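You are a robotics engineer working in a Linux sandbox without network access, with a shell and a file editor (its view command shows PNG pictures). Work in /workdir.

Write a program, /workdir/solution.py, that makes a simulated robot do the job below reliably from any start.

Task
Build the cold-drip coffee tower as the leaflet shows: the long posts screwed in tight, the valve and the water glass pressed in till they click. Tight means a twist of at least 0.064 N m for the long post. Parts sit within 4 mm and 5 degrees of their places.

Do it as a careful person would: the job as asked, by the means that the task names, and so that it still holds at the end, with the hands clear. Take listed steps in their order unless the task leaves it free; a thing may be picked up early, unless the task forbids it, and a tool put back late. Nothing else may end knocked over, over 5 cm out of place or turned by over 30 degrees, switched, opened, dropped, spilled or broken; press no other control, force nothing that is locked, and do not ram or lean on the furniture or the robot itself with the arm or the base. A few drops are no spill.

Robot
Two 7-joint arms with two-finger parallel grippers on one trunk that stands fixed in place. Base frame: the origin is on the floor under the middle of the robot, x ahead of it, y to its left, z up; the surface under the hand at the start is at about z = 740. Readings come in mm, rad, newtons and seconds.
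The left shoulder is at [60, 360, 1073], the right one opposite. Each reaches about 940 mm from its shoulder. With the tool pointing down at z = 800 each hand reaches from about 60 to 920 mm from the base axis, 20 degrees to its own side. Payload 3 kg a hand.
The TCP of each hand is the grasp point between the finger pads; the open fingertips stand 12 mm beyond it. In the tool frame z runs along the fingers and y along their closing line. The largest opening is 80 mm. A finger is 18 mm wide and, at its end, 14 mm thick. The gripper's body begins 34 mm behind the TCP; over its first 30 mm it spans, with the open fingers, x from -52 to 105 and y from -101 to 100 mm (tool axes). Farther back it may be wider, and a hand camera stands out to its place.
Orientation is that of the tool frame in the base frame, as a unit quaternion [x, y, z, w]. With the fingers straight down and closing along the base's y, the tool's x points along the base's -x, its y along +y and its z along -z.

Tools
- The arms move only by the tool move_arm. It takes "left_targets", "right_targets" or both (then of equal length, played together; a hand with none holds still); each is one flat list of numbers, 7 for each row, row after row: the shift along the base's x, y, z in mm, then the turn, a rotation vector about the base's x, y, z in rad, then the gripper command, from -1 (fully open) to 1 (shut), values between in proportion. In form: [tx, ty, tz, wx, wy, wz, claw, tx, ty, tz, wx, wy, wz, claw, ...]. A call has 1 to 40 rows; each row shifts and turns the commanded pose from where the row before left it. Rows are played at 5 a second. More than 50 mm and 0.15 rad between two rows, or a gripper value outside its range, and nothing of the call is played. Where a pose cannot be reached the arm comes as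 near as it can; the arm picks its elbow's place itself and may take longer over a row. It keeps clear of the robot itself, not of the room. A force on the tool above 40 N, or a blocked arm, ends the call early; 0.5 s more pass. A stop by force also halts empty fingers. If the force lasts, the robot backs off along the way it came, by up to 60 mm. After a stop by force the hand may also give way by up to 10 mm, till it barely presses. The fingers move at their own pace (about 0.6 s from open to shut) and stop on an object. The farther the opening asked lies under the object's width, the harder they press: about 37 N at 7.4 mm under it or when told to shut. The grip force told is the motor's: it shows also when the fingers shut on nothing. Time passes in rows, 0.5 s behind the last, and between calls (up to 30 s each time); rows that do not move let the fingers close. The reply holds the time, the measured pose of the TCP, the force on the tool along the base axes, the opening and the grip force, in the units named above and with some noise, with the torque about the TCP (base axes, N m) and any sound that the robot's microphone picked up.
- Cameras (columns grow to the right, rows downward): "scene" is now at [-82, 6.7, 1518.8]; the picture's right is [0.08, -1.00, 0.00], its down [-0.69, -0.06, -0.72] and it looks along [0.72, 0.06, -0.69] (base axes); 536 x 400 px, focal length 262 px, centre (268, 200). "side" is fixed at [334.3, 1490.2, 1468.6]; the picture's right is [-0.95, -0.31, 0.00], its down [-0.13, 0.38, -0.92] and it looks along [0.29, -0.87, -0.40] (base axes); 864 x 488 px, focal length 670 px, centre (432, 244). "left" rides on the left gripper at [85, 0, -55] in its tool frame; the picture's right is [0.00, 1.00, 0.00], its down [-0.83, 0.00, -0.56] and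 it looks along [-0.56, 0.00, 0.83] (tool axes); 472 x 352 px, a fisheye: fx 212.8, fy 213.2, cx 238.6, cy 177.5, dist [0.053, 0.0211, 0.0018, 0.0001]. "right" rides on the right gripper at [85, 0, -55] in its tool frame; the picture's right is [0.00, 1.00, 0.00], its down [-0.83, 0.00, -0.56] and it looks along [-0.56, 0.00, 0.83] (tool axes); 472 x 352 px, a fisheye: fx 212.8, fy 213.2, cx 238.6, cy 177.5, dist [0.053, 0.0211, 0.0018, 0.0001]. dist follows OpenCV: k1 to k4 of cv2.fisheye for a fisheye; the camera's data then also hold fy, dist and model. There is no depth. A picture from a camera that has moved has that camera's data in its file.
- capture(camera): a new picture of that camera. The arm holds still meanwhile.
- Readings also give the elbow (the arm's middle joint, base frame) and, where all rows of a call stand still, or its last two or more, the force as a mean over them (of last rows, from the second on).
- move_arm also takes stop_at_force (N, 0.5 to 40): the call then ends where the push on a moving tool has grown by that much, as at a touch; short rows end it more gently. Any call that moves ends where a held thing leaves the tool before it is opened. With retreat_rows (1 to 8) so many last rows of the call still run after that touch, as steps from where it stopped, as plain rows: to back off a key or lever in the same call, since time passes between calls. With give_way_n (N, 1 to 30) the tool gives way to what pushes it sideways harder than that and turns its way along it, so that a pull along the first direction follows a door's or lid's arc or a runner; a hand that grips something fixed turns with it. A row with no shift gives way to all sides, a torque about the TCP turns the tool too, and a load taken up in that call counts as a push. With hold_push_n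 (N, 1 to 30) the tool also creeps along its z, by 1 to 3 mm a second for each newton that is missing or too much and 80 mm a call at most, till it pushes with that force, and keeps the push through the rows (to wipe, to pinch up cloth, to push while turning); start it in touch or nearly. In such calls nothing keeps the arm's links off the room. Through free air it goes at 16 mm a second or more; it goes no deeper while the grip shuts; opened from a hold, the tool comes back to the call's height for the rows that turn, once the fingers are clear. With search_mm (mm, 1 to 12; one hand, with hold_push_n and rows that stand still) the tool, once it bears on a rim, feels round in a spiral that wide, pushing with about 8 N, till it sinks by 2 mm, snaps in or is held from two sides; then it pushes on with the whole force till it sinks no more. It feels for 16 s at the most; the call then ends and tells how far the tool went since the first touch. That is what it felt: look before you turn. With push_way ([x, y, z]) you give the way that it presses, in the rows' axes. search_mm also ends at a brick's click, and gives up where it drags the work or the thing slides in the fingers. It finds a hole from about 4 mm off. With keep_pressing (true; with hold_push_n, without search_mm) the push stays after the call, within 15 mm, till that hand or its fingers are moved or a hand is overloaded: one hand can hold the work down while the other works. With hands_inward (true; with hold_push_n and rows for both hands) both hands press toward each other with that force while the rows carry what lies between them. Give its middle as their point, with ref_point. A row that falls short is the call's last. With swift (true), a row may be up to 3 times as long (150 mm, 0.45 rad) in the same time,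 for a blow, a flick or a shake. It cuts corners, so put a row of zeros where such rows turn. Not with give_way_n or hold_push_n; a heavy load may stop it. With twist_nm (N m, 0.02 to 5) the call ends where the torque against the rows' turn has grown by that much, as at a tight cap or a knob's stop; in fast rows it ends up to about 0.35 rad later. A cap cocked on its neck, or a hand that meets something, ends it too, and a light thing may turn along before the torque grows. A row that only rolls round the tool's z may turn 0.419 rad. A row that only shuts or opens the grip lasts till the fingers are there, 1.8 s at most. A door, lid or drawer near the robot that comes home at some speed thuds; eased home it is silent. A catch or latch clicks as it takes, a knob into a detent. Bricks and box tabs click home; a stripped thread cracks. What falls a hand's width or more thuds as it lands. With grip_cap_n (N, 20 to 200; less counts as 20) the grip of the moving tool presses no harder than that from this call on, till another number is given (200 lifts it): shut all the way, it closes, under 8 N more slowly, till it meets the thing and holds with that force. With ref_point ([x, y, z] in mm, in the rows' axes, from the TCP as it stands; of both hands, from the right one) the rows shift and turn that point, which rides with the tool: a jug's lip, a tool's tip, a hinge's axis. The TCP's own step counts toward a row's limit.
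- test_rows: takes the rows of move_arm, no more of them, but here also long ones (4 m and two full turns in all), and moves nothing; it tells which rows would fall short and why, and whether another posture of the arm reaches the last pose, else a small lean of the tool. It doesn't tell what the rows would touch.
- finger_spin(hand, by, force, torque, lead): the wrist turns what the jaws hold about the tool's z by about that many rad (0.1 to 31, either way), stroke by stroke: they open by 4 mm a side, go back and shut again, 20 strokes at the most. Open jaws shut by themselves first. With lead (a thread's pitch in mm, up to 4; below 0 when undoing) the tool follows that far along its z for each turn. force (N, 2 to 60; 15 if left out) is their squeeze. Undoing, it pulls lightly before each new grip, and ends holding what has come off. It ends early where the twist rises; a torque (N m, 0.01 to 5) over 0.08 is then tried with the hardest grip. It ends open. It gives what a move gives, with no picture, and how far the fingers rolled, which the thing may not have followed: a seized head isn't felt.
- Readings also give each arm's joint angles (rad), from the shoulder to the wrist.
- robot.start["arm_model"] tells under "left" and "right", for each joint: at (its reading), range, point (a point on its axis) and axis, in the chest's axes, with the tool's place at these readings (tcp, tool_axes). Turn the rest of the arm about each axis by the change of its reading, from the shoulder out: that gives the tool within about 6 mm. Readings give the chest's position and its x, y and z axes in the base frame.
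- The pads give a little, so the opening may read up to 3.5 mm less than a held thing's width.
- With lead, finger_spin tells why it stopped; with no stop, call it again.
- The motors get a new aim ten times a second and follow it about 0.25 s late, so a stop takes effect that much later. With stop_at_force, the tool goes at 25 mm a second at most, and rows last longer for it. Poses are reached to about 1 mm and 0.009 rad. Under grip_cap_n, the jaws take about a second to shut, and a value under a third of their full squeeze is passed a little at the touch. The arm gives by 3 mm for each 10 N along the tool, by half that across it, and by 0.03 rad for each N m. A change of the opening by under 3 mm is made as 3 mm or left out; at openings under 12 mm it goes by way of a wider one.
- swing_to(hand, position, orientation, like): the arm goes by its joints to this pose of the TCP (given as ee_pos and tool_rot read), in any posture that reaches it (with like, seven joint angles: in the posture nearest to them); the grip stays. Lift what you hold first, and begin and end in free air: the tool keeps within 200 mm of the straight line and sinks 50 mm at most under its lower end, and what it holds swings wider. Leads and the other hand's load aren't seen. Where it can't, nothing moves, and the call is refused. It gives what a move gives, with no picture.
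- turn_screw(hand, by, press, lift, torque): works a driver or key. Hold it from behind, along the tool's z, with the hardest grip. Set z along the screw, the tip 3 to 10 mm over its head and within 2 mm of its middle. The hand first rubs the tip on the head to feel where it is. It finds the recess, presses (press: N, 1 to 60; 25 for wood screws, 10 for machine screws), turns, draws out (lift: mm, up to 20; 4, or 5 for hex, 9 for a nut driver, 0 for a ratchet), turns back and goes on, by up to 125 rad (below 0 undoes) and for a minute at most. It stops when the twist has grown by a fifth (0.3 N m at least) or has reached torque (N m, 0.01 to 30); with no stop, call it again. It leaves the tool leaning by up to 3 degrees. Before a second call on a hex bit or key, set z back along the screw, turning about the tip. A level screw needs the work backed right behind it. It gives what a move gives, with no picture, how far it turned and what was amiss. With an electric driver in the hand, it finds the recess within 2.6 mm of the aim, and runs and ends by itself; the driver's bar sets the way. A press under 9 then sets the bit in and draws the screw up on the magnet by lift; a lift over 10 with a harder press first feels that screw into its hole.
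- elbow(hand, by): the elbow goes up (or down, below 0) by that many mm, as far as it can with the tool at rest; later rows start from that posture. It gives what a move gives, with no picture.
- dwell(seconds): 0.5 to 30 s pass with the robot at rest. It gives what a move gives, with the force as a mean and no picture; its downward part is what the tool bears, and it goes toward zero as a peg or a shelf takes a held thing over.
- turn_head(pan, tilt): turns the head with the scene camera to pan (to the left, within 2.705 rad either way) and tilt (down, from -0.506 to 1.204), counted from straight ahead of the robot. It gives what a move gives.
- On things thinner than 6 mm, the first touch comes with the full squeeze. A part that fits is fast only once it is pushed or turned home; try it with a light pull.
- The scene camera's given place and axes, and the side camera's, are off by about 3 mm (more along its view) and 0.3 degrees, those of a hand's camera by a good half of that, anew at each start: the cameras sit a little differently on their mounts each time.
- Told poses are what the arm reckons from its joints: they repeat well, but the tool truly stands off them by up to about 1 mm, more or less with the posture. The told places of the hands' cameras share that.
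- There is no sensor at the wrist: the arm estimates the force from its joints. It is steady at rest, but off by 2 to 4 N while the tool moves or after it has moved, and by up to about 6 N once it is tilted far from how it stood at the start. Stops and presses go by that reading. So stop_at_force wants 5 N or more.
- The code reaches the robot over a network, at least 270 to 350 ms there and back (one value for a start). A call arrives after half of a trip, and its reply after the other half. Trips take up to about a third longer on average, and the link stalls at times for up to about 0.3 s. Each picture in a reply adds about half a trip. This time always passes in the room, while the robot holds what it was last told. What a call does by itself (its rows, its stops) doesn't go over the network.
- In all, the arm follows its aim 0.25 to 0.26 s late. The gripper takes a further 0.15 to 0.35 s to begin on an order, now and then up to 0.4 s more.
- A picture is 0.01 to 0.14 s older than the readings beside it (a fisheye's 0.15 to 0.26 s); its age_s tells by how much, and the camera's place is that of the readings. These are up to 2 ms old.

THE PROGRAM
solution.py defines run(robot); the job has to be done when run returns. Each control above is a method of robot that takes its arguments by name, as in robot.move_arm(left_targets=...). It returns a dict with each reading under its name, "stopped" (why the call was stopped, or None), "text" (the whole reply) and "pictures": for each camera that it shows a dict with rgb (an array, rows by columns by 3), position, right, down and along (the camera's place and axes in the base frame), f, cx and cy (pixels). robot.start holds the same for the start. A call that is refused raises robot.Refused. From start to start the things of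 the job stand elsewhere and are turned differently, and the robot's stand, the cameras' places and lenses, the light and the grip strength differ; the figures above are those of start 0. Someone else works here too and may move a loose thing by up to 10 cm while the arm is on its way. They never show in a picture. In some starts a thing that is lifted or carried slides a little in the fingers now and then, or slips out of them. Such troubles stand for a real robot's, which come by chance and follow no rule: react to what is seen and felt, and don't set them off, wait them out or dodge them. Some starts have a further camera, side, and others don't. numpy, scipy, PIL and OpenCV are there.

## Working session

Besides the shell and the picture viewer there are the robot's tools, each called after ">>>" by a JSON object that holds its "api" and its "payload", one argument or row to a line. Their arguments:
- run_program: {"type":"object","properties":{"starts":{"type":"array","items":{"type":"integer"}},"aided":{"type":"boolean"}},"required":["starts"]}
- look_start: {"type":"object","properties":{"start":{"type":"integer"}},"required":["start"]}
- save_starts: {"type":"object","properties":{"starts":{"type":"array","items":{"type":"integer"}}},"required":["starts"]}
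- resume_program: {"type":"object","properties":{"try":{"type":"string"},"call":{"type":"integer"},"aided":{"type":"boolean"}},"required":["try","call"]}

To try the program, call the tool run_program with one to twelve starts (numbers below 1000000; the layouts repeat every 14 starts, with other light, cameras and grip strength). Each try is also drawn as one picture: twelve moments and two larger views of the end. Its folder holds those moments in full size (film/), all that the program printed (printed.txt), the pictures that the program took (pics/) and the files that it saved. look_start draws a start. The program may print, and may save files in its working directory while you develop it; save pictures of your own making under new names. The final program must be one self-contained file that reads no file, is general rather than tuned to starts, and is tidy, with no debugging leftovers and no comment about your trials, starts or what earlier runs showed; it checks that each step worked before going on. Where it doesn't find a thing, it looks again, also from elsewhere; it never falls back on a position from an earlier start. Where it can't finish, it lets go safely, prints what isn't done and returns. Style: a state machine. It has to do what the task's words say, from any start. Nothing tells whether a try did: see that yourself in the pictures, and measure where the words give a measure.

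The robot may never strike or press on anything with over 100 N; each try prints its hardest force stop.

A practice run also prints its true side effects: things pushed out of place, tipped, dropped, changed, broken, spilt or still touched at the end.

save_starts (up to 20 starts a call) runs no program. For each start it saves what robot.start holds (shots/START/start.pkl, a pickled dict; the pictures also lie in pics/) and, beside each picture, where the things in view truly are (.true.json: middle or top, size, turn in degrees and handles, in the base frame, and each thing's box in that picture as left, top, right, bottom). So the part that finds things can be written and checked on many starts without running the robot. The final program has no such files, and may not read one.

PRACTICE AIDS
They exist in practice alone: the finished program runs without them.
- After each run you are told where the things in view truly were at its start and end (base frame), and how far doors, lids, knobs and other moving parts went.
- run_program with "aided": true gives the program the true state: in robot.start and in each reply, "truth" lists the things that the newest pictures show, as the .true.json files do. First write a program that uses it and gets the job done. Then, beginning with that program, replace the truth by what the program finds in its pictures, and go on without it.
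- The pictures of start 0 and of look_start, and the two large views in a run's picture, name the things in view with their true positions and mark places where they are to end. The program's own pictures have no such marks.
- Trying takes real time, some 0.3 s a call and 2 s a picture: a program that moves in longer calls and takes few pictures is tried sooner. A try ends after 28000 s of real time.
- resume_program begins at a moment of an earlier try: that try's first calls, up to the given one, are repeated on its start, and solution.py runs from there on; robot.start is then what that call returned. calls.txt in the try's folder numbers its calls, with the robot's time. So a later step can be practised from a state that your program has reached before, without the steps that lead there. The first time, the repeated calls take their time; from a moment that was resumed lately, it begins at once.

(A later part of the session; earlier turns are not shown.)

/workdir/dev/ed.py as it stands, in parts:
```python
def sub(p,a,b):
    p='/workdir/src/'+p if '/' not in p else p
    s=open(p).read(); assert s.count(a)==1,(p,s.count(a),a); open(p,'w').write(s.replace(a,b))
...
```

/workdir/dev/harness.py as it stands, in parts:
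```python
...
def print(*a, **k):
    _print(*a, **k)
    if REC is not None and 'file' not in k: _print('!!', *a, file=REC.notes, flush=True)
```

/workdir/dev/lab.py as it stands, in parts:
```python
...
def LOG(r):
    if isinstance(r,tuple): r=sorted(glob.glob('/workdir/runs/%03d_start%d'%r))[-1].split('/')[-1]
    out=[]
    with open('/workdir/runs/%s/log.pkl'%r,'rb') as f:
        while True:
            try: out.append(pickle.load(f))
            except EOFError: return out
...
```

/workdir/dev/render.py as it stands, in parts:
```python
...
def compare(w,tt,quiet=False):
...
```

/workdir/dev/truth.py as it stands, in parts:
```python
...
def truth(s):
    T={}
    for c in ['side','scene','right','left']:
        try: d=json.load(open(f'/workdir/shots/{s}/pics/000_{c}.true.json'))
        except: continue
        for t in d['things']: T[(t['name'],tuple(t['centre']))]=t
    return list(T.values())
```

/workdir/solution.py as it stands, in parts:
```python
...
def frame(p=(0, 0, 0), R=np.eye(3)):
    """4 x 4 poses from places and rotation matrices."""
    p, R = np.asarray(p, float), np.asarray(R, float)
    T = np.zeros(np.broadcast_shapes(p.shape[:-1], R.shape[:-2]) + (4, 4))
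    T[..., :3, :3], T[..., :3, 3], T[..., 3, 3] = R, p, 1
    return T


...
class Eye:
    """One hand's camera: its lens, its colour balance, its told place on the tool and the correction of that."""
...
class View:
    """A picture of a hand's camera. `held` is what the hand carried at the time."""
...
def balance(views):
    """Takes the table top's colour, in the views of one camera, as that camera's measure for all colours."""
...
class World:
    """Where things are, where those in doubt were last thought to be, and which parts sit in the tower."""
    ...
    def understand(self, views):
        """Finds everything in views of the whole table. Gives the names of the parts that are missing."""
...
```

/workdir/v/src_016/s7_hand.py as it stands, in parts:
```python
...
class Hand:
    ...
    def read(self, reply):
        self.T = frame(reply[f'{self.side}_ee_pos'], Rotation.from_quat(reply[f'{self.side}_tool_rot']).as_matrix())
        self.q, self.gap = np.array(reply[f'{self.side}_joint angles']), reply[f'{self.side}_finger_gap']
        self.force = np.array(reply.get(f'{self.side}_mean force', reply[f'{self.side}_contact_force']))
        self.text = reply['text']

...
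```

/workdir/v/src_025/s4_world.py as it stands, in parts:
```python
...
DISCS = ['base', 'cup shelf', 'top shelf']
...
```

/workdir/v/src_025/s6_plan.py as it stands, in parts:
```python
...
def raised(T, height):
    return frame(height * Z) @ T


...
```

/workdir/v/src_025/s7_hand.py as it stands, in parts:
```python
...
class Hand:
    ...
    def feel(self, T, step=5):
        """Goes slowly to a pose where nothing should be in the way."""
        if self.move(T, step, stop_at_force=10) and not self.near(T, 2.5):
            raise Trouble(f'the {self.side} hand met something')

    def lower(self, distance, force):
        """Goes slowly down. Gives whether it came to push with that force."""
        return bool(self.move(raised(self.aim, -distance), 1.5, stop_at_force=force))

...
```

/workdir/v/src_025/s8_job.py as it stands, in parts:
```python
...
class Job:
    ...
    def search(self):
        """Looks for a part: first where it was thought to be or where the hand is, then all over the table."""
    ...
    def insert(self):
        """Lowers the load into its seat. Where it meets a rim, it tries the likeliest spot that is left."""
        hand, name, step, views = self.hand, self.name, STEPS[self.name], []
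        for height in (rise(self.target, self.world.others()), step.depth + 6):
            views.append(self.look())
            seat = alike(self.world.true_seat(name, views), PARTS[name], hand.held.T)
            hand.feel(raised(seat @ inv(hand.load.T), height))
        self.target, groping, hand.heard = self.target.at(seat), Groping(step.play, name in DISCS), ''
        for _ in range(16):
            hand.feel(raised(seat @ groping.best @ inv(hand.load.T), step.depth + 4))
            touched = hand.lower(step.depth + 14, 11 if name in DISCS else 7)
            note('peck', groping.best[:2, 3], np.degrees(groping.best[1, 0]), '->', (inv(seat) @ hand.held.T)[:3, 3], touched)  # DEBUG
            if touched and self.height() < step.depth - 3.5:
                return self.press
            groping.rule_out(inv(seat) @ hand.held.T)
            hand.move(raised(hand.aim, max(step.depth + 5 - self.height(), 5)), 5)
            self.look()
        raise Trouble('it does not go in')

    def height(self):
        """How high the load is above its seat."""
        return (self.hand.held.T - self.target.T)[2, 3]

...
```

```bash
cd /workdir; cut -c1-900 runs/026_start38/notes.txt
```

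```text
     height 9.05
     None height 8.06 time: 922.0
left_ee_pos: [439.3, 549.6, 1022.2]
left_tool_rot: [-0.001, 1.0, 0.0, 0.003]
left_contact_force: [-4.0, 0.4, -0.8]
left_moment: [-0.09, -0.34, 0.16]
left_finger_gap: 36.2
left_grip_force: 0.2
left_joint angles: [-0.276, -0.318, -0.185, 2.541, -0.07, 0.909, -0.407]
left_elbow: [35.0, 369.0, 1398.9]
right_ee_pos: [689.4, 68.5, 982.9]
right_tool_rot: [0.773, -0.635, -0.005, 0.001]
right_contact_force: [-0.3, -1.8, 12.5]
right_moment: [0.04, 0.44, 0.08]
right_finger_gap: 35.1
right_grip_force: 38.5
right_joint angles: [0.379, 0.831, 0.361, 1.087, -0.267, 1.271, -1.058]
right_elbow: [31
     None height 8.06 time: 925.0
left_ee_pos: [439.3, 549.6, 1022.2]
left_tool_rot: [-0.001, 1.0, 0.0, 0.003]
left_contact_force: [-3.3, -0.3, 0.7]
left_moment: [0.02, -0.37, 0.1]
left_finger_gap: 36.2
left_grip_force: 0.1
left_joint angles: [-0.276, -0.318, -0.185, 2.541, -0.07, 0.909, -0.407]
left_elbow: [35.0, 369.0, 1398.9]
right_ee_pos: [689.4, 68.7, 982.9]
right_tool_rot: [0.772, -0.636, -0.005, 0.0]
right_contact_force: [0.9, -2.3, 12.1]
right_moment: [-0.02, 0.54, 0.2]
right_finger_gap: 35.1
right_grip_force: 37.1
right_joint angles: [0.379, 0.831, 0.36, 1.089, -0.265, 1.269, -1.054]
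right_elbow: [313.9, -
      held 0.43 [(0.48, 1), (0.52, 1)]
     load [-1.15 -0.  0.54] 0.95 gap 35.10 WRONG [1. -2.1 0.9] tilt 5 yaw -2.1
     height 7.72
     TRUTH base [0.8 -1.9 -0. ] 0
     [{'name': 'top shelf', 'centre': [690.0, 68.0, 971.0], 'size': [151.0, 152.0, 24.0], 'yaw': -102.0, 'tilt': 7, 'foot_top_z': [946.0, 995.0]}]
```

```bash
cd /workdir; python3 - <<'EOF'
import glob, re, collections
D = collections.defaultdict(list)
for f in sorted(glob.glob('runs/02[1-4]*/notes.txt')) + sorted(glob.glob('runs/017*/notes.txt')):
    name = None; L = open(f).read().split('\n')
    for i, l in enumerate(L):
        m = re.search(r'== insert (.*)', l)
        if m: name = m.group(1).rstrip(' 123')
        m = re.search(r'peck .*-> \[(.*)\] (\w+)', l)
        if m:
            h = float(m.group(1).split()[2]); nxt = ' '.join(L[i + 1:i + 8]); ent = '== press' in L[i + 1]
            D[name].append((round(h, 1), 'F' if ent and 'go home' in nxt else 'e' if ent else 'x'))
for k, v in D.items():
    e = sorted(h for h, c in v if c == 'e')
    print(k, 'entered n=%d' % len(e), e[0], e[len(e) // 2], e[-5:], '| failed', sorted(h for h, c in v if c == 'F'), '| missed', sorted(h for h, c in v if c == 'x'))
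EOF
```

```text
flask entered n=24 -0.1 0.5 [0.8, 0.8, 1.0, 1.0, 1.2] | failed [] | missed [3.9]
long post entered n=70 0.4 5.5 [6.4, 6.5, 6.5, 6.6, 6.6] | failed [] | missed [9.1, 9.1, 9.3, 9.3, 9.3, 9.3, 9.4, 9.5, 9.5, 9.5, 9.5, 9.6, 9.6, 9.6, 9.6, 9.6, 9.6, 9.6, 9.6, 9.6, 9.7, 9.7, 9.7, 9.7, 9.8, 9.8, 10.0, 10.0, 10.1, 10.1, 10.1, 10.2, 10.2, 10.2, 10.3, 10.3, 10.4, 10.4, 10.4, 10.4, 10.4, 10.4, 10.5, 10.6, 10.8, 11.1, 11.2, 11.4, 11.4, 11.4, 11.9, 12.8]
cup shelf entered n=23 -0.6 0.9 [1.3, 1.4, 1.5, 1.6, 2.1] | failed [] | missed [11.5, 12.2, 13.6, 13.9]
grounds cup entered n=23 -1.2 0.6 [1.1, 1.2, 1.3, 1.5, 1.6] | failed [] | missed []
drip screen entered n=25 0.1 2.1 [3.5, 4.4, 4.8, 4.8, 5.2] | failed [] | missed []
short post entered n=60 -0.6 0.4 [1.4, 1.4, 2.4, 3.5, 11.6] | failed [] | missed []
top shelf entered n=20 -0.8 -0.0 [0.1, 0.2, 0.4, 0.4, 0.7] | failed [9.2] | missed [12.2, 12.7, 12.8, 12.9, 13.0, 13.1, 13.1, 13.1, 13.1, 13.2, 13.2, 13.2, 13.2, 13.2, 13.3, 13.3, 13.3, 13.3, 13.4, 13.4, 14.1, 14.3, 14.4, 14.5, 14.5, 14.5, 14.6, 14.6, 14.6, 14.6, 14.8, 14.9, 14.9, 15.3]
valve entered n=19 9.7 23.0 [24.0, 24.0, 24.2, 24.7, 24.8] | failed [] | missed []
water glass entered n=16 1.0 2.2 [2.5, 3.0, 3.2, 3.5, 3.7] | failed [] | missed [11.7, 11.9, 12.1, 12.2, 12.2, 12.2, 12.2, 12.3, 12.3, 12.3, 12.3, 12.3, 12.4, 12.4, 12.4, 12.4, 12.4, 12.5, 12.5, 12.5, 12.5, 12.5, 12.6, 12.6, 12.7, 12.7, 12.7, 16.8, 17.1, 17.3, 17.3, 17.4, 17.5, 17.5, 17.6]
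lid entered n=14 -0.6 1.2 [1.4, 1.4, 1.6, 1.8, 2.4] | failed [] | missed [4.0, 4.1, 4.1, 4.2, 4.2, 4.2, 4.2, 4.3, 4.3, 4.3, 4.3, 4.3, 4.7, 4.8, 8.1, 10.1]
```

```bash
cd /workdir; python3 - <<'EOF'
import glob, re, collections
for f in sorted(glob.glob('runs/02[2-4]*/notes.txt')):
    out = []; name = None; n = 0
    for l in open(f):
        m = re.search(r'^(\d+) .*== (\w+) (.*)', l)
        if m:
            if n > 1: out.append('%s@%s:%d' % (name, call, n))
            call, name, n = m.group(1), m.group(3), 0
        n += 'peck' in l
    print(f[5:-10], *out)
EOF
grep -h -A2 "== lift top shelf\|== insert top shelf\|== lift cup shelf\|== insert cup shelf" runs/02[2-4]*/notes.txt | grep -o "yaw .*" | tr '\n' ' '; echo; grep -h "tower" runs/02[3-4]*/notes.txt | grep -o "yaw .*" | awk '{print ($2>0?$2:-$2)}' | sort -n | uniq -c | tr '\n' ' '; grep -h "tower" runs/02[3-4]*/notes.txt | wc -l
```

```text
022_start29 water glass@537:16 water glass@608:11
022_start32 long post 3@187:16 long post 3@258:16 lid@687:16
022_start35
022_start40
023_start31 long post 3@187:6
023_start33 long post 2@130:2
023_start34
023_start36
023_start37
023_start38
023_start39 water glass@525:10
023_start41
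024_start100
024_start101
024_start102
024_start103 flask@85:2 long post 1@134:2
yaw 1.5 yaw -4.4 yaw -1.8 
      1 0.2       1 0.3       2 0.4       1 0.6       2 0.7       1 1.3       3 1.4       5 1.5       2 1.6       1 1.7       1 1.8       1 1.9 413
```

```bash
cd /workdir; ./py - <<'EOF'
from ed import *
sub('s8_job.py', """        for _ in range(16):
            hand.feel(raised(seat @ groping.best""", """        force, entry = (11, 7) if name in DISCS else (7, 3.5)
        for _ in range(16):
            hand.feel(raised(seat @ groping.best""")
sub('s8_job.py', "hand.lower(step.depth + 14, 11 if name in DISCS else 7)", "hand.lower(step.depth + 14, force)")
sub('s8_job.py', "self.height() < step.depth - 3.5:", "self.height() < step.depth - entry:")
EOF
./mk.sh
```

```text
2255 solution.py
```

>>> {"api": "run_program", "payload": {
  "starts": [56,57,58,59,60,61,62,63,64,65,66,68],
  "aided": true
}}

```text
start 56: the program did not end by itself; ended at 52 s after 38 calls; force stops 0; side effects: none; picture: runs/027_start56/film.png
truly, at the start (base frame, mm): tower base middle [706.0, 111.0, 749.0], turned -90.0 degrees; cup shelf middle [816.0, 497.0, 773.0], turned -85.0 degrees; top shelf middle [785.0, -235.0, 774.0], turned -90.0 degrees; short post middle [776.0, 354.0, 795.0], turned -85.0 degrees; short post middle [831.0, 359.0, 795.0], turned -85.0 degrees; short post middle [886.0, 364.0, 795.0], turned -85.0 degrees; coffee flask middle [640.0, -36.0, 782.0], turned 27.0 degrees; grounds cup middle [640.0, -183.0, 785.0], turned -90.0 degrees; drip screen middle [609.0, -334.0, 764.0], turned 106.0 degrees; walnut lid middle [652.0, 259.0, 754.0], turned 118.0 degrees; long post middle [692.0, 542.0, 819.0], turned -85.0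 degrees; long post middle [697.0, 483.0, 819.0], turned -85.0 degrees; long post middle [702.0, 423.0, 819.0], turned -85.0 degrees; drip valve middle [710.0, -11.0, 752.0], turned 164.0 degrees; water glass middle [783.0, -8.0, 771.0], turned 104.0 degrees; glassware board middle [730.0, -188.0, 769.0], turned -90.0 degrees
truly, at the end (base frame, mm): tower base middle [706.0, 111.0, 749.0], turned -90.0 degrees; cup shelf middle [816.0, 497.0, 773.0], turned -85.0 degrees; top shelf middle [785.0, -235.0, 774.0], turned -90.0 degrees; short post middle [776.0, 354.0, 795.0], turned -85.0 degrees; short post middle [831.0, 359.0, 795.0], turned -85.0 degrees; short post middle [886.0, 364.0, 795.0], turned -85.0 degrees; coffee flask middle [640.0, -36.0, 782.0], turned 27.0 degrees; grounds cup middle [640.0, -183.0, 785.0], turned -90.0 degrees; drip screen middle [609.0, -334.0, 764.0], turned 106.0 degrees; walnut lid middle [652.0, 259.0, 754.0], turned 118.0 degrees; long post middle [692.0, 542.0, 819.0], turned -85.0 degrees; long post middle [697.0, 483.0, 819.0], turned -85.0 degrees; long post middle [702.0, 423.0, 819.0], turned -85.0 degrees; drip valve middle [710.0, -11.0, 752.0], turned 164.0 degrees; water glass middle [783.0, -8.0, 771.0], turned 104.0 degrees

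start 57: the program ran to its end; ended at 1046 s after 460 calls; force stops 0; side effects: none; picture: runs/027_start57/film.png
truly, at the start (base frame, mm): tower base middle [734.0, 75.0, 749.0], turned -100.0 degrees; cup shelf middle [768.0, 442.0, 773.0], turned -85.0 degrees; top shelf middle [766.0, -318.0, 774.0], turned -90.0 degrees; short post middle [729.0, 299.0, 795.0], turned -85.0 degrees; short post middle [784.0, 304.0, 795.0], turned -85.0 degrees; short post middle [838.0, 309.0, 795.0], turned -85.0 degrees; coffee flask middle [654.0, -169.0, 786.0], turned 83.0 degrees; grounds cup middle [618.0, -439.0, 773.0], turned 69.0 degrees; drip screen middle [592.0, -339.0, 767.0], turned 87.0 degrees; walnut lid middle [648.0, 226.0, 760.0], turned 112.0 degrees; long post middle [643.0, 487.0, 819.0], turned -85.0 degrees; long post middle [649.0, 428.0, 819.0], turned -85.0 degrees; long post middle [654.0, 368.0, 819.0], turned -85.0 degrees; drip valve middle [774.0, -62.0, 752.0], turned -172.0 degrees; water glass middle [923.0, -144.0, 769.0], turned -33.0 degrees; glassware board middle [711.0, -271.0, 769.0], turned -90.0 degrees
truly, at the end (base frame, mm): tower base middle [726.0, 81.0, 749.0], turned -101.0 degrees; cup shelf middle [726.0, 82.0, 881.0], turned -100.0 degrees; top shelf middle [725.0, 80.0, 962.0], turned 139.0 degrees; short post middle [664.0, 92.0, 919.0], turned -108.0 degrees; short post middle [746.0, 23.0, 919.0], turned -102.0 degrees; short post middle [766.0, 129.0, 919.0], turned -98.0 degrees; coffee flask middle [725.0, 80.0, 787.0], turned 100.0 degrees; grounds cup middle [725.0, 81.0, 867.0], turned -146.0 degrees; drip screen middle [725.0, 81.0, 901.0], turned 124.0 degrees; walnut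 lid middle [725.0, 80.0, 1066.0], turned 133.0 degrees; long post middle [787.0, 69.0, 815.0], turned -157.0 degrees; long post middle [686.0, 34.0, 815.0], turned -124.0 degrees; long post middle [706.0, 139.0, 815.0], turned -100.0 degrees; drip valve middle [725.0, 80.0, 962.0], turned -105.0 degrees; water glass middle [725.0, 80.0, 1019.0], turned -54.0 degrees; post board middle [733.0, 390.0, 754.0], turned -85.0 degrees
The tower is built.

start 58: the program ran to its end; ended at 1123 s after 492 calls; force stops 0; side effects: none; picture: runs/027_start58/film.png
truly, at the start (base frame, mm): tower base middle [777.0, 51.0, 749.0], turned -70.0 degrees; cup shelf middle [850.0, 377.0, 773.0], turned -88.0 degrees; top shelf middle [871.0, -324.0, 774.0], turned -85.0 degrees; short post middle [802.0, 237.0, 795.0], turned -88.0 degrees; short post middle [857.0, 239.0, 795.0], turned -88.0 degrees; short post middle [912.0, 240.0, 795.0], turned -88.0 degrees; coffee flask middle [722.0, -136.0, 782.0], turned 94.0 degrees; grounds cup middle [625.0, -263.0, 767.0], turned 101.0 degrees; drip screen middle [738.0, -436.0, 764.0], turned -19.0 degrees; walnut lid middle [745.0, 204.0, 764.0], turned 99.0 degrees; long post middle [729.0, 430.0, 819.0], turned -88.0 degrees; long post middle [730.0, 370.0, 819.0], turned -88.0 degrees; long post middle [732.0, 310.0, 819.0], turned -88.0 degrees; drip valve middle [899.0, -224.0, 762.0], turned -110.0 degrees; water glass middle [792.0, -117.0, 771.0], turned 66.0 degrees; glassware board middle [812.0, -282.0, 769.0], turned -85.0 degrees
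truly, at the end (base frame, mm): tower base middle [741.0, 73.0, 749.0], turned -69.0 degrees; cup shelf middle [742.0, 74.0, 881.0], turned -69.0 degrees; top shelf middle [743.0, 74.0, 962.0], turned -69.0 degrees; short post middle [751.0, 135.0, 919.0], turned -101.0 degrees; short post middle [684.0, 51.0, 919.0], turned -130.0 degrees; short post middle [790.0, 35.0, 919.0], turned -92.0 degrees; coffee flask middle [741.0, 73.0, 787.0], turned 101.0 degrees; grounds cup middle [742.0, 73.0, 867.0], turned -84.0 degrees; drip screen middle [743.0, 73.0, 901.0], turned 63.0 degrees; walnut lid middle [742.0, 74.0, 1066.0], turned 107.0 degrees; long post middle [732.0, 12.0, 815.0], turned -94.0 degrees; long post middle [693.0, 112.0, 815.0], turned -110.0 degrees; long post middle [799.0, 96.0, 815.0], turned -88.0 degrees; drip valve middle [743.0, 74.0, 962.0], turned -31.0 degrees; water glass middle [743.0, 74.0, 1019.0], turned 11.0 degrees
The tower is built.

start 59: the program ran to its end; ended at 1206 s after 537 calls; force stops 0; side effects: none; picture: runs/027_start59/film.png
truly, at the start (base frame, mm): tower base middle [735.0, 122.0, 749.0], turned -102.0 degrees; cup shelf middle [812.0, 469.0, 773.0], turned -93.0 degrees; top shelf middle [802.0, -226.0, 774.0], turned -92.0 degrees; short post middle [754.0, 333.0, 795.0], turned -93.0 degrees; short post middle [809.0, 330.0, 795.0], turned -93.0 degrees; short post middle [863.0, 328.0, 795.0], turned -93.0 degrees; coffee flask middle [599.0, -23.0, 782.0], turned 166.0 degrees; grounds cup middle [620.0, -234.0, 783.0], turned 85.0 degrees; drip screen middle [661.0, -365.0, 757.0], turned 74.0 degrees; walnut lid middle [889.0, 264.0, 760.0], turned -26.0 degrees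; long post middle [694.0, 530.0, 819.0], turned -93.0 degrees; long post middle [692.0, 470.0, 819.0], turned -93.0 degrees; long post middle [689.0, 411.0, 819.0], turned -93.0 degrees; drip valve middle [577.0, 120.0, 752.0], turned -148.0 degrees; water glass middle [810.0, -47.0, 779.0], turned -75.0 degrees; glassware board middle [748.0, -177.0, 769.0], turned -92.0 degrees
truly, at the end (base frame, mm): tower base middle [735.0, 121.0, 749.0], turned -102.0 degrees; cup shelf middle [736.0, 122.0, 881.0], turned -102.0 degrees; top shelf middle [736.0, 121.0, 962.0], turned -101.0 degrees; short post middle [675.0, 134.0, 919.0], turned -119.0 degrees; short post middle [755.0, 62.0, 919.0], turned -121.0 degrees; short post middle [777.0, 168.0, 919.0], turned -125.0 degrees; coffee flask middle [735.0, 121.0, 787.0], turned 157.0 degrees; grounds cup middle [736.0, 121.0, 867.0], turned -25.0 degrees; drip screen middle [737.0, 122.0, 901.0], turned 120.0 degrees; walnut lid middle [736.0, 121.0, 1066.0], turned -63.0 degrees; long post middle [796.0, 108.0, 815.0], turned -105.0 degrees; long post middle [693.0, 75.0, 815.0], turned -132.0 degrees; long post middle [716.0, 180.0, 815.0], turned -117.0 degrees; drip valve middle [736.0, 121.0, 962.0], turned 167.0 degrees; water glass middle [736.0, 121.0, 1019.0], turned -96.0 degrees; post board middle [770.0, 422.0, 754.0], turned -93.0 degrees
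The tower is built.

start 60: the program ran to its end; ended at 1223 s after 540 calls; force stops 0; side effects: none; picture: runs/027_start60/film.png
truly, at the start (base frame, mm): tower base middle [728.0, 60.0, 749.0], turned -72.0 degrees; cup shelf middle [795.0, 406.0, 773.0], turned -105.0 degrees; top shelf middle [777.0, -297.0, 774.0], turned -94.0 degrees; short post middle [708.0, 286.0, 795.0], turned -105.0 degrees; short post middle [761.0, 272.0, 795.0], turned -105.0 degrees; short post middle [814.0, 257.0, 795.0], turned -105.0 degrees; coffee flask middle [604.0, -113.0, 786.0], turned 139.0 degrees; grounds cup middle [636.0, -235.0, 785.0], turned -94.0 degrees; drip screen middle [560.0, -306.0, 761.0], turned -23.0 degrees; walnut lid middle [756.0, 210.0, 760.0], turned -10.0 degrees; long post middle [694.0, 492.0, 819.0], turned -105.0 degrees; long post middle [678.0, 435.0, 819.0], turned -105.0 degrees; long post middle [662.0, 377.0, 819.0], turned -105.0 degrees; drip valve middle [559.0, 29.0, 752.0], turned 146.0 degrees; water glass middle [906.0, -176.0, 769.0], turned -87.0 degrees; glassware board middle [726.0, -246.0, 769.0], turned -94.0 degrees
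truly, at the end (base frame, mm): tower base middle [728.0, 65.0, 749.0], turned -73.0 degrees; cup shelf middle [729.0, 65.0, 881.0], turned 168.0 degrees; top shelf middle [730.0, 65.0, 962.0], turned -72.0 degrees; short post middle [742.0, 125.0, 919.0], turned -101.0 degrees; short post middle [670.0, 46.0, 919.0], turned -138.0 degrees; short post middle [775.0, 23.0, 919.0], turned -101.0 degrees; coffee flask middle [728.0, 66.0, 787.0], turned 158.0 degrees; grounds cup middle [729.0, 64.0, 867.0], turned -73.0 degrees; drip screen middle [729.0, 65.0, 901.0], turned -88.0 degrees; walnut lid middle [730.0, 64.0, 1066.0], turned -6.0 degrees; long post middle [715.0, 5.0, 815.0], turned 178.0 degrees; long post middle [683.0, 107.0, 815.0], turned -127.0 degrees; long post middle [787.0, 84.0, 815.0], turned -169.0 degrees; drip valve middle [730.0, 65.0, 962.0], turned 141.0 degrees; water glass middle [730.0, 65.0, 1019.0], turned -129.0 degrees; post board middle [743.0, 370.0, 754.0], turned -105.0 degrees
short post 3: it has slipped out
valve: it has slipped out
The tower is built.

start 61: the program ran to its end; ended at 1052 s after 462 calls; force stops 0; side effects: none; picture: runs/027_start61/film.png
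truly, at the start (base frame, mm): tower base middle [706.0, 3.0, 749.0], turned -67.0 degrees; cup shelf middle [800.0, 376.0, 773.0], turned -89.0 degrees; top shelf middle [805.0, -372.0, 774.0], turned -110.0 degrees; short post middle [750.0, 237.0, 795.0], turned -89.0 degrees; short post middle [805.0, 238.0, 795.0], turned -89.0 degrees; short post middle [860.0, 239.0, 795.0], turned -89.0 degrees; coffee flask middle [697.0, -160.0, 786.0], turned -97.0 degrees; grounds cup middle [687.0, -273.0, 785.0], turned -110.0 degrees; drip screen middle [643.0, -333.0, 767.0], turned -74.0 degrees; walnut lid middle [602.0, 164.0, 754.0], turned -115.0 degrees; long post middle [679.0, 431.0, 819.0], turned -89.0 degrees; long post middle [680.0, 371.0, 819.0], turned -89.0 degrees; long post middle [681.0, 311.0, 819.0], turned -89.0 degrees; drip valve middle [828.0, -235.0, 762.0], turned 56.0 degrees; water glass middle [897.0, -151.0, 771.0], turned -32.0 degrees; post board middle [761.0, 327.0, 754.0], turned -89.0 degrees
truly, at the end (base frame, mm): tower base middle [705.0, 6.0, 749.0], turned -66.0 degrees; cup shelf middle [706.0, 6.0, 881.0], turned -66.0 degrees; top shelf middle [706.0, 7.0, 962.0], turned -67.0 degrees; short post middle [713.0, 68.0, 919.0], turned -116.0 degrees; short post middle [649.0, -19.0, 919.0], turned -108.0 degrees; short post middle [756.0, -31.0, 919.0], turned -124.0 degrees; coffee flask middle [705.0, 6.0, 787.0], turned -69.0 degrees; grounds cup middle [707.0, 7.0, 867.0], turned -113.0 degrees; drip screen middle [707.0, 8.0, 901.0], turned -57.0 degrees; walnut lid middle [707.0, 6.0, 1066.0], turned -80.0 degrees; long post middle [699.0, -56.0, 815.0], turned -165.0 degrees; long post middle [655.0, 42.0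, 815.0], turned -110.0 degrees; long post middle [762.0, 31.0, 815.0], turned -80.0 degrees; drip valve middle [707.0, 6.0, 962.0], turned -158.0 degrees; water glass middle [706.0, 6.0, 1019.0], turned -17.0 degrees
The tower is built.

start 62: the program ran to its end; ended at 1221 s after 539 calls; force stops 0; side effects: none; picture: runs/027_start62/film.png
truly, at the start (base frame, mm): tower base middle [739.0, 76.0, 749.0], turned -83.0 degrees; cup shelf middle [794.0, 425.0, 773.0], turned -91.0 degrees; top shelf middle [810.0, -261.0, 774.0], turned -82.0 degrees; short post middle [740.0, 287.0, 795.0], turned -91.0 degrees; short post middle [795.0, 286.0, 795.0], turned -91.0 degrees; short post middle [850.0, 286.0, 795.0], turned -91.0 degrees; coffee flask middle [582.0, 2.0, 776.0], turned -103.0 degrees; grounds cup middle [659.0, -230.0, 785.0], turned -82.0 degrees; drip screen middle [686.0, -294.0, 767.0], turned -159.0 degrees; walnut lid middle [624.0, 223.0, 760.0], turned -40.0 degrees; long post middle [675.0, 483.0, 819.0], turned -91.0 degrees; long post middle [674.0, 423.0, 819.0], turned -91.0 degrees; long post middle [673.0, 363.0, 819.0], turned -91.0 degrees; drip valve middle [623.0, -81.0, 754.0], turned 173.0 degrees; water glass middle [780.0, -134.0, 779.0], turned 25.0 degrees; post board middle [753.0, 377.0, 754.0], turned -91.0 degrees
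truly, at the end (base frame, mm): tower base middle [730.0, 78.0, 749.0], turned -85.0 degrees; cup shelf middle [731.0, 78.0, 881.0], turned -85.0 degrees; top shelf middle [731.0, 78.0, 962.0], turned -85.0 degrees; short post middle [758.0, 134.0, 919.0], turned -85.0 degrees; short post middle [669.0, 73.0, 919.0], turned -129.0 degrees; short post middle [766.0, 27.0, 919.0], turned -124.0 degrees; coffee flask middle [730.0, 79.0, 787.0], turned -94.0 degrees; grounds cup middle [730.0, 79.0, 867.0], turned 66.0 degrees; drip screen middle [731.0, 79.0, 901.0], turned 152.0 degrees; walnut lid middle [731.0, 78.0, 1066.0], turned 27.0 degrees; long post middle [704.0, 22.0, 815.0], turned -135.0 degrees; long post middle [695.0, 129.0, 815.0], turned -149.0 degrees; long post middle [792.0, 84.0, 815.0], turned -156.0 degrees; drip valve middle [731.0, 78.0, 962.0], turned 58.0 degrees; water glass middle [732.0, 78.0, 1019.0], turned -158.0 degrees
flask: it is no longer there
grounds cup: stopped in row 5 (right hand): the held thing left the tool; the commanded pose is now the measured one
grounds cup: it has slipped out
lid: it has slipped out
The tower is built.

start 63: the program ran to its end; ended at 1293 s after 599 calls; force stops 0; side effects: none; picture: runs/027_start63/film.png
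truly, at the start (base frame, mm): tower base middle [728.0, 77.0, 749.0], turned -80.0 degrees; cup shelf middle [802.0, 433.0, 773.0], turned -86.0 degrees; top shelf middle [821.0, -306.0, 774.0], turned -97.0 degrees; short post middle [761.0, 291.0, 795.0], turned -86.0 degrees; short post middle [816.0, 295.0, 795.0], turned -86.0 degrees; short post middle [870.0, 299.0, 795.0], turned -86.0 degrees; coffee flask middle [627.0, -137.0, 782.0], turned -22.0 degrees; grounds cup middle [661.0, -403.0, 773.0], turned 23.0 degrees; drip screen middle [612.0, -209.0, 757.0], turned 160.0 degrees; walnut lid middle [887.0, 237.0, 760.0], turned -164.0 degrees; long post middle [679.0, 480.0, 819.0], turned -86.0 degrees; long post middle [683.0, 420.0, 819.0], turned -86.0 degrees; long post middle [687.0, 361.0, 819.0], turned -86.0 degrees; drip valve middle [594.0, 56.0, 752.0], turned 136.0 degrees; water glass middle [911.0, 77.0, 769.0], turned -116.0 degrees; glassware board middle [773.0, -252.0, 769.0], turned -97.0 degrees
truly, at the end (base frame, mm): tower base middle [728.0, 78.0, 749.0], turned -84.0 degrees; cup shelf middle [728.0, 79.0, 881.0], turned -84.0 degrees; top shelf middle [729.0, 79.0, 962.0], turned -84.0 degrees; short post middle [754.0, 135.0, 919.0], turned -90.0 degrees; short post middle [666.0, 72.0, 919.0], turned -75.0 degrees; short post middle [764.0, 28.0, 919.0], turned -122.0 degrees; coffee flask middle [729.0, 78.0, 787.0], turned 14.0 degrees; grounds cup middle [728.0, 78.0, 867.0], turned -47.0 degrees; drip screen middle [728.0, 78.0, 901.0], turned -174.0 degrees; walnut lid middle [730.0, 79.0, 1066.0], turned -123.0 degrees; long post middle [703.0, 22.0, 815.0], turned -118.0 degrees; long post middle [692.0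, 128.0, 815.0], turned -144.0 degrees; long post middle [790.0, 84.0, 815.0], turned -153.0 degrees; drip valve middle [729.0, 78.0, 962.0], turned 161.0 degrees; water glass middle [730.0, 78.0, 1019.0], turned 28.0 degrees
flask: it lies otherwise than it did
The tower is built.

start 64: the program ran to its end; ended at 1120 s after 479 calls; force stops 0; side effects: none; picture: runs/027_start64/film.png
truly, at the start (base frame, mm): tower base middle [737.0, -3.0, 749.0], turned -90.0 degrees; cup shelf middle [803.0, 386.0, 773.0], turned -90.0 degrees; top shelf middle [806.0, -372.0, 774.0], turned -102.0 degrees; short post middle [751.0, 247.0, 795.0], turned -90.0 degrees; short post middle [806.0, 247.0, 795.0], turned -90.0 degrees; short post middle [861.0, 247.0, 795.0], turned -90.0 degrees; coffee flask middle [672.0, -202.0, 786.0], turned -34.0 degrees; grounds cup middle [676.0, -290.0, 785.0], turned -102.0 degrees; drip screen middle [615.0, -343.0, 767.0], turned -99.0 degrees; walnut lid middle [630.0, 232.0, 764.0], turned -141.0 degrees; long post middle [683.0, 442.0, 819.0], turned -90.0 degrees; long post middle [683.0, 382.0, 819.0], turned -90.0 degrees; long post middle [683.0, 322.0, 819.0], turned -90.0 degrees; drip valve middle [616.0, -106.0, 752.0], turned 36.0 degrees; water glass middle [915.0, -232.0, 779.0], turned -163.0 degrees; glassware board middle [763.0, -314.0, 769.0], turned -102.0 degrees
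truly, at the end (base frame, mm): tower base middle [706.0, -13.0, 749.0], turned -96.0 degrees; cup shelf middle [706.0, -12.0, 881.0], turned -96.0 degrees; top shelf middle [706.0, -11.0, 962.0], turned -96.0 degrees; short post middle [743.0, 39.0, 919.0], turned -105.0 degrees; short post middle [645.0, -6.0, 919.0], turned -99.0 degrees; short post middle [732.0, -69.0, 919.0], turned -142.0 degrees; coffee flask middle [706.0, -12.0, 787.0], turned -37.0 degrees; grounds cup middle [707.0, -11.0, 867.0], turned -105.0 degrees; drip screen middle [707.0, -11.0, 901.0], turned -70.0 degrees; walnut lid middle [707.0, -11.0, 1066.0], turned 153.0 degrees; long post middle [669.0, -63.0, 815.0], turned -121.0 degrees; long post middle [680.0, 44.0, 815.0], turned -144.0 degrees; long post middle [767.0, -19.0, 815.0], turned -178.0 degrees; drip valve middle [707.0, -11.0, 962.0], turned 146.0 degrees; water glass middle [707.0, -11.0, 1019.0], turned 115.0 degrees
water glass: it lies otherwise than it did
The tower is built.

start 65: the program ran to its end; ended at 1143 s after 490 calls; force stops 0; side effects: none; picture: runs/027_start65/film.png
truly, at the start (base frame, mm): tower base middle [746.0, 101.0, 749.0], turned -72.0 degrees; cup shelf middle [797.0, 415.0, 773.0], turned -92.0 degrees; top shelf middle [832.0, -278.0, 774.0], turned -82.0 degrees; short post middle [741.0, 278.0, 795.0], turned -92.0 degrees; short post middle [796.0, 277.0, 795.0], turned -92.0 degrees; short post middle [851.0, 275.0, 795.0], turned -92.0 degrees; coffee flask middle [660.0, -149.0, 786.0], turned -91.0 degrees; grounds cup middle [577.0, -289.0, 766.0], turned 82.0 degrees; drip screen middle [637.0, -376.0, 763.0], turned -22.0 degrees; walnut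 lid middle [591.0, 211.0, 754.0], turned 118.0 degrees; long post middle [679.0, 476.0, 819.0], turned -92.0 degrees; long post middle [677.0, 416.0, 819.0], turned -92.0 degrees; long post middle [675.0, 356.0, 819.0], turned -92.0 degrees; drip valve middle [561.0, -35.0, 752.0], turned -166.0 degrees; water glass middle [873.0, -113.0, 779.0], turned 11.0 degrees; post board middle [756.0, 368.0, 754.0], turned -92.0 degrees
truly, at the end (base frame, mm): tower base middle [741.0, 102.0, 749.0], turned -73.0 degrees; cup shelf middle [741.0, 102.0, 881.0], turned -73.0 degrees; top shelf middle [742.0, 102.0, 962.0], turned -73.0 degrees; short post middle [756.0, 162.0, 919.0], turned -104.0 degrees; short post middle [682.0, 84.0, 919.0], turned -101.0 degrees; short post middle [787.0, 59.0, 919.0], turned -106.0 degrees; coffee flask middle [741.0, 102.0, 787.0], turned -83.0 degrees; grounds cup middle [742.0, 100.0, 867.0], turned 96.0 degrees; drip screen middle [741.0, 99.0, 901.0], turned 146.0 degrees; walnut lid middle [742.0, 102.0, 1066.0], turned 96.0 degrees; long post middle [726.0, 42.0, 815.0], turned -133.0 degrees; long post middle [696.0, 144.0, 815.0], turned -127.0 degrees; long post middle [800.0, 120.0, 815.0], turned -110.0 degrees; drip valve middle [742.0, 101.0, 962.0], turned 62.0 degrees; water glass middle [742.0, 101.0, 1019.0], turned -42.0 degrees
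water glass: it lies otherwise than it did
The tower is built.

start 66: the program ran to its end; ended at 1136 s after 486 calls; force stops 0; side effects: none; picture: runs/027_start66/film.png
truly, at the start (base frame, mm): tower base middle [690.0, 67.0, 749.0], turned -97.0 degrees; cup shelf middle [759.0, 438.0, 773.0], turned -88.0 degrees; top shelf middle [822.0, -308.0, 774.0], turned -93.0 degrees; short post middle [712.0, 298.0, 795.0], turned -88.0 degrees; short post middle [767.0, 300.0, 795.0], turned -88.0 degrees; short post middle [822.0, 302.0, 795.0], turned -88.0 degrees; coffee flask middle [903.0, -154.0, 786.0], turned -131.0 degrees; grounds cup middle [571.0, -225.0, 766.0], turned 92.0 degrees; drip screen middle [603.0, -379.0, 762.0], turned -140.0 degrees; walnut lid middle [592.0, 202.0, 754.0], turned -92.0 degrees; long post middle [637.0, 491.0, 819.0], turned -88.0 degrees; long post middle [639.0, 431.0, 819.0], turned -88.0 degrees; long post middle [641.0, 371.0, 819.0], turned -88.0 degrees; drip valve middle [812.0, -174.0, 762.0], turned 30.0 degrees; water glass middle [639.0, -84.0, 769.0], turned 170.0 degrees
truly, at the end (base frame, mm): tower base middle [688.0, 65.0, 749.0], turned -97.0 degrees; cup shelf middle [688.0, 66.0, 881.0], turned -98.0 degrees; top shelf middle [688.0, 66.0, 962.0], turned -98.0 degrees; short post middle [626.0, 74.0, 919.0], turned -82.0 degrees; short post middle [712.0, 8.0, 919.0], turned -90.0 degrees; short post middle [726.0, 115.0, 919.0], turned -90.0 degrees; coffee flask middle [688.0, 66.0, 787.0], turned -93.0 degrees; grounds cup middle [688.0, 65.0, 867.0], turned 135.0 degrees; drip screen middle [687.0, 66.0, 901.0], turned -152.0 degrees; walnut lid middle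 [688.0, 65.0, 1066.0], turned -120.0 degrees; long post middle [750.0, 58.0, 815.0], turned -160.0 degrees; long post middle [651.0, 16.0, 815.0], turned -155.0 degrees; long post middle [664.0, 123.0, 815.0], turned -133.0 degrees; drip valve middle [688.0, 65.0, 962.0], turned -42.0 degrees; water glass middle [688.0, 65.0, 1019.0], turned -155.0 degrees; post board middle [721.0, 388.0, 754.0], turned -88.0 degrees
The tower is built.

start 68: the program ran to its end; ended at 1224 s after 518 calls; force stops 0; side effects: none; picture: runs/027_start68/film.png
truly, at the start (base frame, mm): tower base middle [746.0, 50.0, 749.0], turned -109.0 degrees; cup shelf middle [799.0, 421.0, 773.0], turned -91.0 degrees; top shelf middle [792.0, -297.0, 774.0], turned -94.0 degrees; short post middle [744.0, 284.0, 795.0], turned -91.0 degrees; short post middle [799.0, 283.0, 795.0], turned -91.0 degrees; short post middle [854.0, 282.0, 795.0], turned -91.0 degrees; coffee flask middle [646.0, -131.0, 786.0], turned 31.0 degrees; grounds cup middle [650.0, -235.0, 785.0], turned -94.0 degrees; drip screen middle [635.0, -389.0, 762.0], turned 85.0 degrees; walnut lid middle [620.0, 264.0, 764.0], turned -3.0 degrees; long post middle [680.0, 480.0, 819.0], turned -91.0 degrees; long post middle [679.0, 420.0, 819.0], turned -91.0 degrees; long post middle [678.0, 360.0, 819.0], turned -91.0 degrees; drip valve middle [776.0, -80.0, 752.0], turned -68.0 degrees; water glass middle [886.0, -136.0, 778.0], turned -112.0 degrees; glassware board middle [740.0, -245.0, 769.0], turned -94.0 degrees
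truly, at the end (base frame, mm): tower base middle [719.0, 62.0, 749.0], turned -117.0 degrees; cup shelf middle [718.0, 62.0, 881.0], turned -117.0 degrees; top shelf middle [719.0, 62.0, 962.0], turned -116.0 degrees; short post middle [663.0, 90.0, 919.0], turned -119.0 degrees; short post middle [722.0, 0.0, 919.0], turned -109.0 degrees; short post middle [770.0, 96.0, 919.0], turned -116.0 degrees; coffee flask middle [717.0, 62.0, 787.0], turned 4.0 degrees; grounds cup middle [719.0, 61.0, 867.0], turned -90.0 degrees; drip screen middle [719.0, 63.0, 901.0], turned 73.0 degrees; walnut lid middle [720.0, 62.0, 1066.0], turned 33.0 degrees; long post middle [774.0, 34.0, 815.0], turned -78.0 degrees; long post middle [667.0, 28.0, 815.0], turned -108.0 degrees; long post middle [715.0, 124.0, 815.0], turned -112.0 degrees; drip valve middle [719.0, 62.0, 962.0], turned -118.0 degrees; water glass middle [719.0, 62.0, 1019.0], turned -151.0 degrees
The tower is built.
```

```bash
cd /workdir; ls -la runs/027_start56; cat runs/027_start56/printed.txt | tail -20; tail -5 runs/027_start56/notes.txt; tail -4 runs/027_start56/calls.txt | cut -c1-200
```

```text
total 13308
drwxr-xr-x   4 agent agent     4096 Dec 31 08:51 .
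drwxr-xr-x 102 agent agent     4096 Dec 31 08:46 ..
-rw-r--r--   1 agent agent      681 Jan  1  1970 calls.txt
drwxr-xr-x   2 agent agent     4096 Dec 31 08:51 film
-rw-r--r--   1 agent agent  1449393 Jan  1  1970 film.png
-rw-r--r--   1 agent agent 12021463 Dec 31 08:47 log.pkl
-rw-r--r--   1 agent agent       20 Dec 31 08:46 notes.txt
drwxr-xr-x   2 agent agent     4096 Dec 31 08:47 pics
-rw-r--r--   1 agent agent        0 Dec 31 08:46 printed.txt
-rw-r--r--   1 agent agent   120006 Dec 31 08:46 solution.py
-rw-r--r--   1 agent agent     5496 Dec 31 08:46 states.pkl
4 3s == survey base
35 45.7 s capture
36 47.6 s move_arm
37 47.9 s capture
38 51.8 s move_arm
```

```bash
cd /workdir; free -m; cat > dev/t26.py <<'EOF'
from render import *
import resource
log = LOG(sys.argv[1]); V = []; eyes = {}; gap = {'left': 80, 'right': 80}; tool = {}
for n, k, r in log[:39]:
    for h in gap:
        if h + '_ee_pos' in r: tool[h] = frame(r[h + '_ee_pos'], Rotation.from_quat(r[h + '_tool_rot']).as_matrix()); gap[h] = r[h + '_finger_gap']
    if n == 'capture':
        h = k['camera']
        if h not in eyes: eyes[h] = Eye(r['pictures'][h], tool[h])
        else: V.append(View(r['pictures'][h], eyes[h], gap[h]))
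for e in eyes.values(): balance([v for v in V if v.eye is e])
print(len(V)); t0 = time.time(); w = World(); _find = World.find
def find(self, names, *a, **k):
    t = time.time(); r = _find(self, names, *a, **k); print(names, '%.0fs' % (time.time() - t), r, '%d MB' % (resource.getrusage(resource.RUSAGE_SELF).ru_maxrss / 1000), flush=True); return r
World.find = find
print(w.understand(V), '%.0fs' % (time.time() - t0), compare(w, truth(int(sys.argv[1].split('start')[1]) % 14), 3))
EOF
timeout 550 ./py t26.py 027_start56; for s in 57 58 59 60; do stat -c '%y' runs/027_start$s/states.pkl runs/027_start$s/solution.py | cut -c12-19 | tr '\n' ' '; echo; done
```

```text
               total        used        free      shared  buff/cache   available
Mem:            3984         357        3475          13         384        3626
Swap:              0           0           0
16
['base', 'cup shelf', 'top shelf'] 15s [] 417 MB
['flask', 'grounds cup', 'water glass'] 24s [] 417 MB
['valve'] 4s [] 417 MB
['drip screen'] 3s [] 417 MB
['lid'] 1s [] 417 MB
[] 60s []
09:15:07 08:46:58 
09:19:33 08:46:58 
09:21:19 08:46:59 
09:21:32 08:46:28 
```

```bash
cd /workdir; ls; wc -l src/*; cat mk.sh; cat dev/replay.py; free -m
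```

```text
dev
mk.sh
nt.sh
pics
py
rs.sh
runs
sec.sh
shots
solution.py
src
start0
v
    86 src/s0_base.py
   234 src/s1_shapes.py
    60 src/s2_scene.py
   467 src/s3_vision.py
   218 src/s4_world.py
   183 src/s5_arm.py
   233 src/s6_plan.py
   162 src/s7_hand.py
   510 src/s8_job.py
  2153 total
#!/bin/bash
# mk.sh clean      -> clean solution.py
# mk.sh [dev/x.py] -> with harness (and that experiment)
cd /workdir
if [ "$1" = clean ]; then cat src/s*.py | grep -v '# DEBUG$' > solution.py; else cat src/s*.py dev/harness.py "$@" > solution.py; fi
python3 -m py_compile solution.py && rm -rf __pycache__ && wc -l solution.py
"""replay.py RUN: plays the clean program against a run's recorded replies; prints peak memory and time by state"""
import sys, pickle, time, glob, tracemalloc, resource, collections
src = ''.join(l for f in sorted(glob.glob('/workdir/src/s*.py')) for l in open(f) if not l.rstrip().endswith('# DEBUG'))
G = {'__name__': 'solution'}; exec(compile(src, 'solution', 'exec'), G)
print('after import %.0f MB' % rss())
class Robot:
    Refused = KeyError
    def __init__(s, run):
        s.f = open('/workdir/runs/%s/log.pkl' % run, 'rb'); s.start = pickle.load(s.f)[2]; s.n = 0
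    def __getattr__(s, name):
        def f(**k):
            n, k0, r = pickle.load(s.f); s.n += 1
            while n != name:
                if name == 'move_arm': print('extra move at', s.n); raise EOFError
                n, k0, r = pickle.load(s.f); s.n += 1
            return r
        return f
robot = Robot(sys.argv[1]); job = G['Job'](robot); state = job.survey; T = collections.Counter(); P = collections.Counter(); trace = len(sys.argv) > 2
if trace: tracemalloc.start()
try:
    while state:
        name = state.__name__; t = time.process_time()
        if trace: tracemalloc.reset_peak()
        try: state = state()
        except G['Trouble'] as e: print(job.name, e); job.troubles[job.name] += 1; state = job.recover
        T[name] += time.process_time() - t; P[name] = max(P[name], tracemalloc.get_traced_memory()[1] / 1e6 if trace else rss())
except EOFError: print('log ended in', name, job.name)
print(' '.join('%s %.0fs %.0fMB |' % (k, T[k], P[k]) for k in T)); print('total %.0fs, peak rss %.0f MB, kept %.0f' % (sum(T.values()), resource.getrusage(resource.RUSAGE_SELF).ru_maxrss / 1000, tracemalloc.get_traced_memory()[0] / 1e6))
               total        used        free      shared  buff/cache   available
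Mem:            3984         285        3782          13          82        3699
Swap:              0           0           0
```

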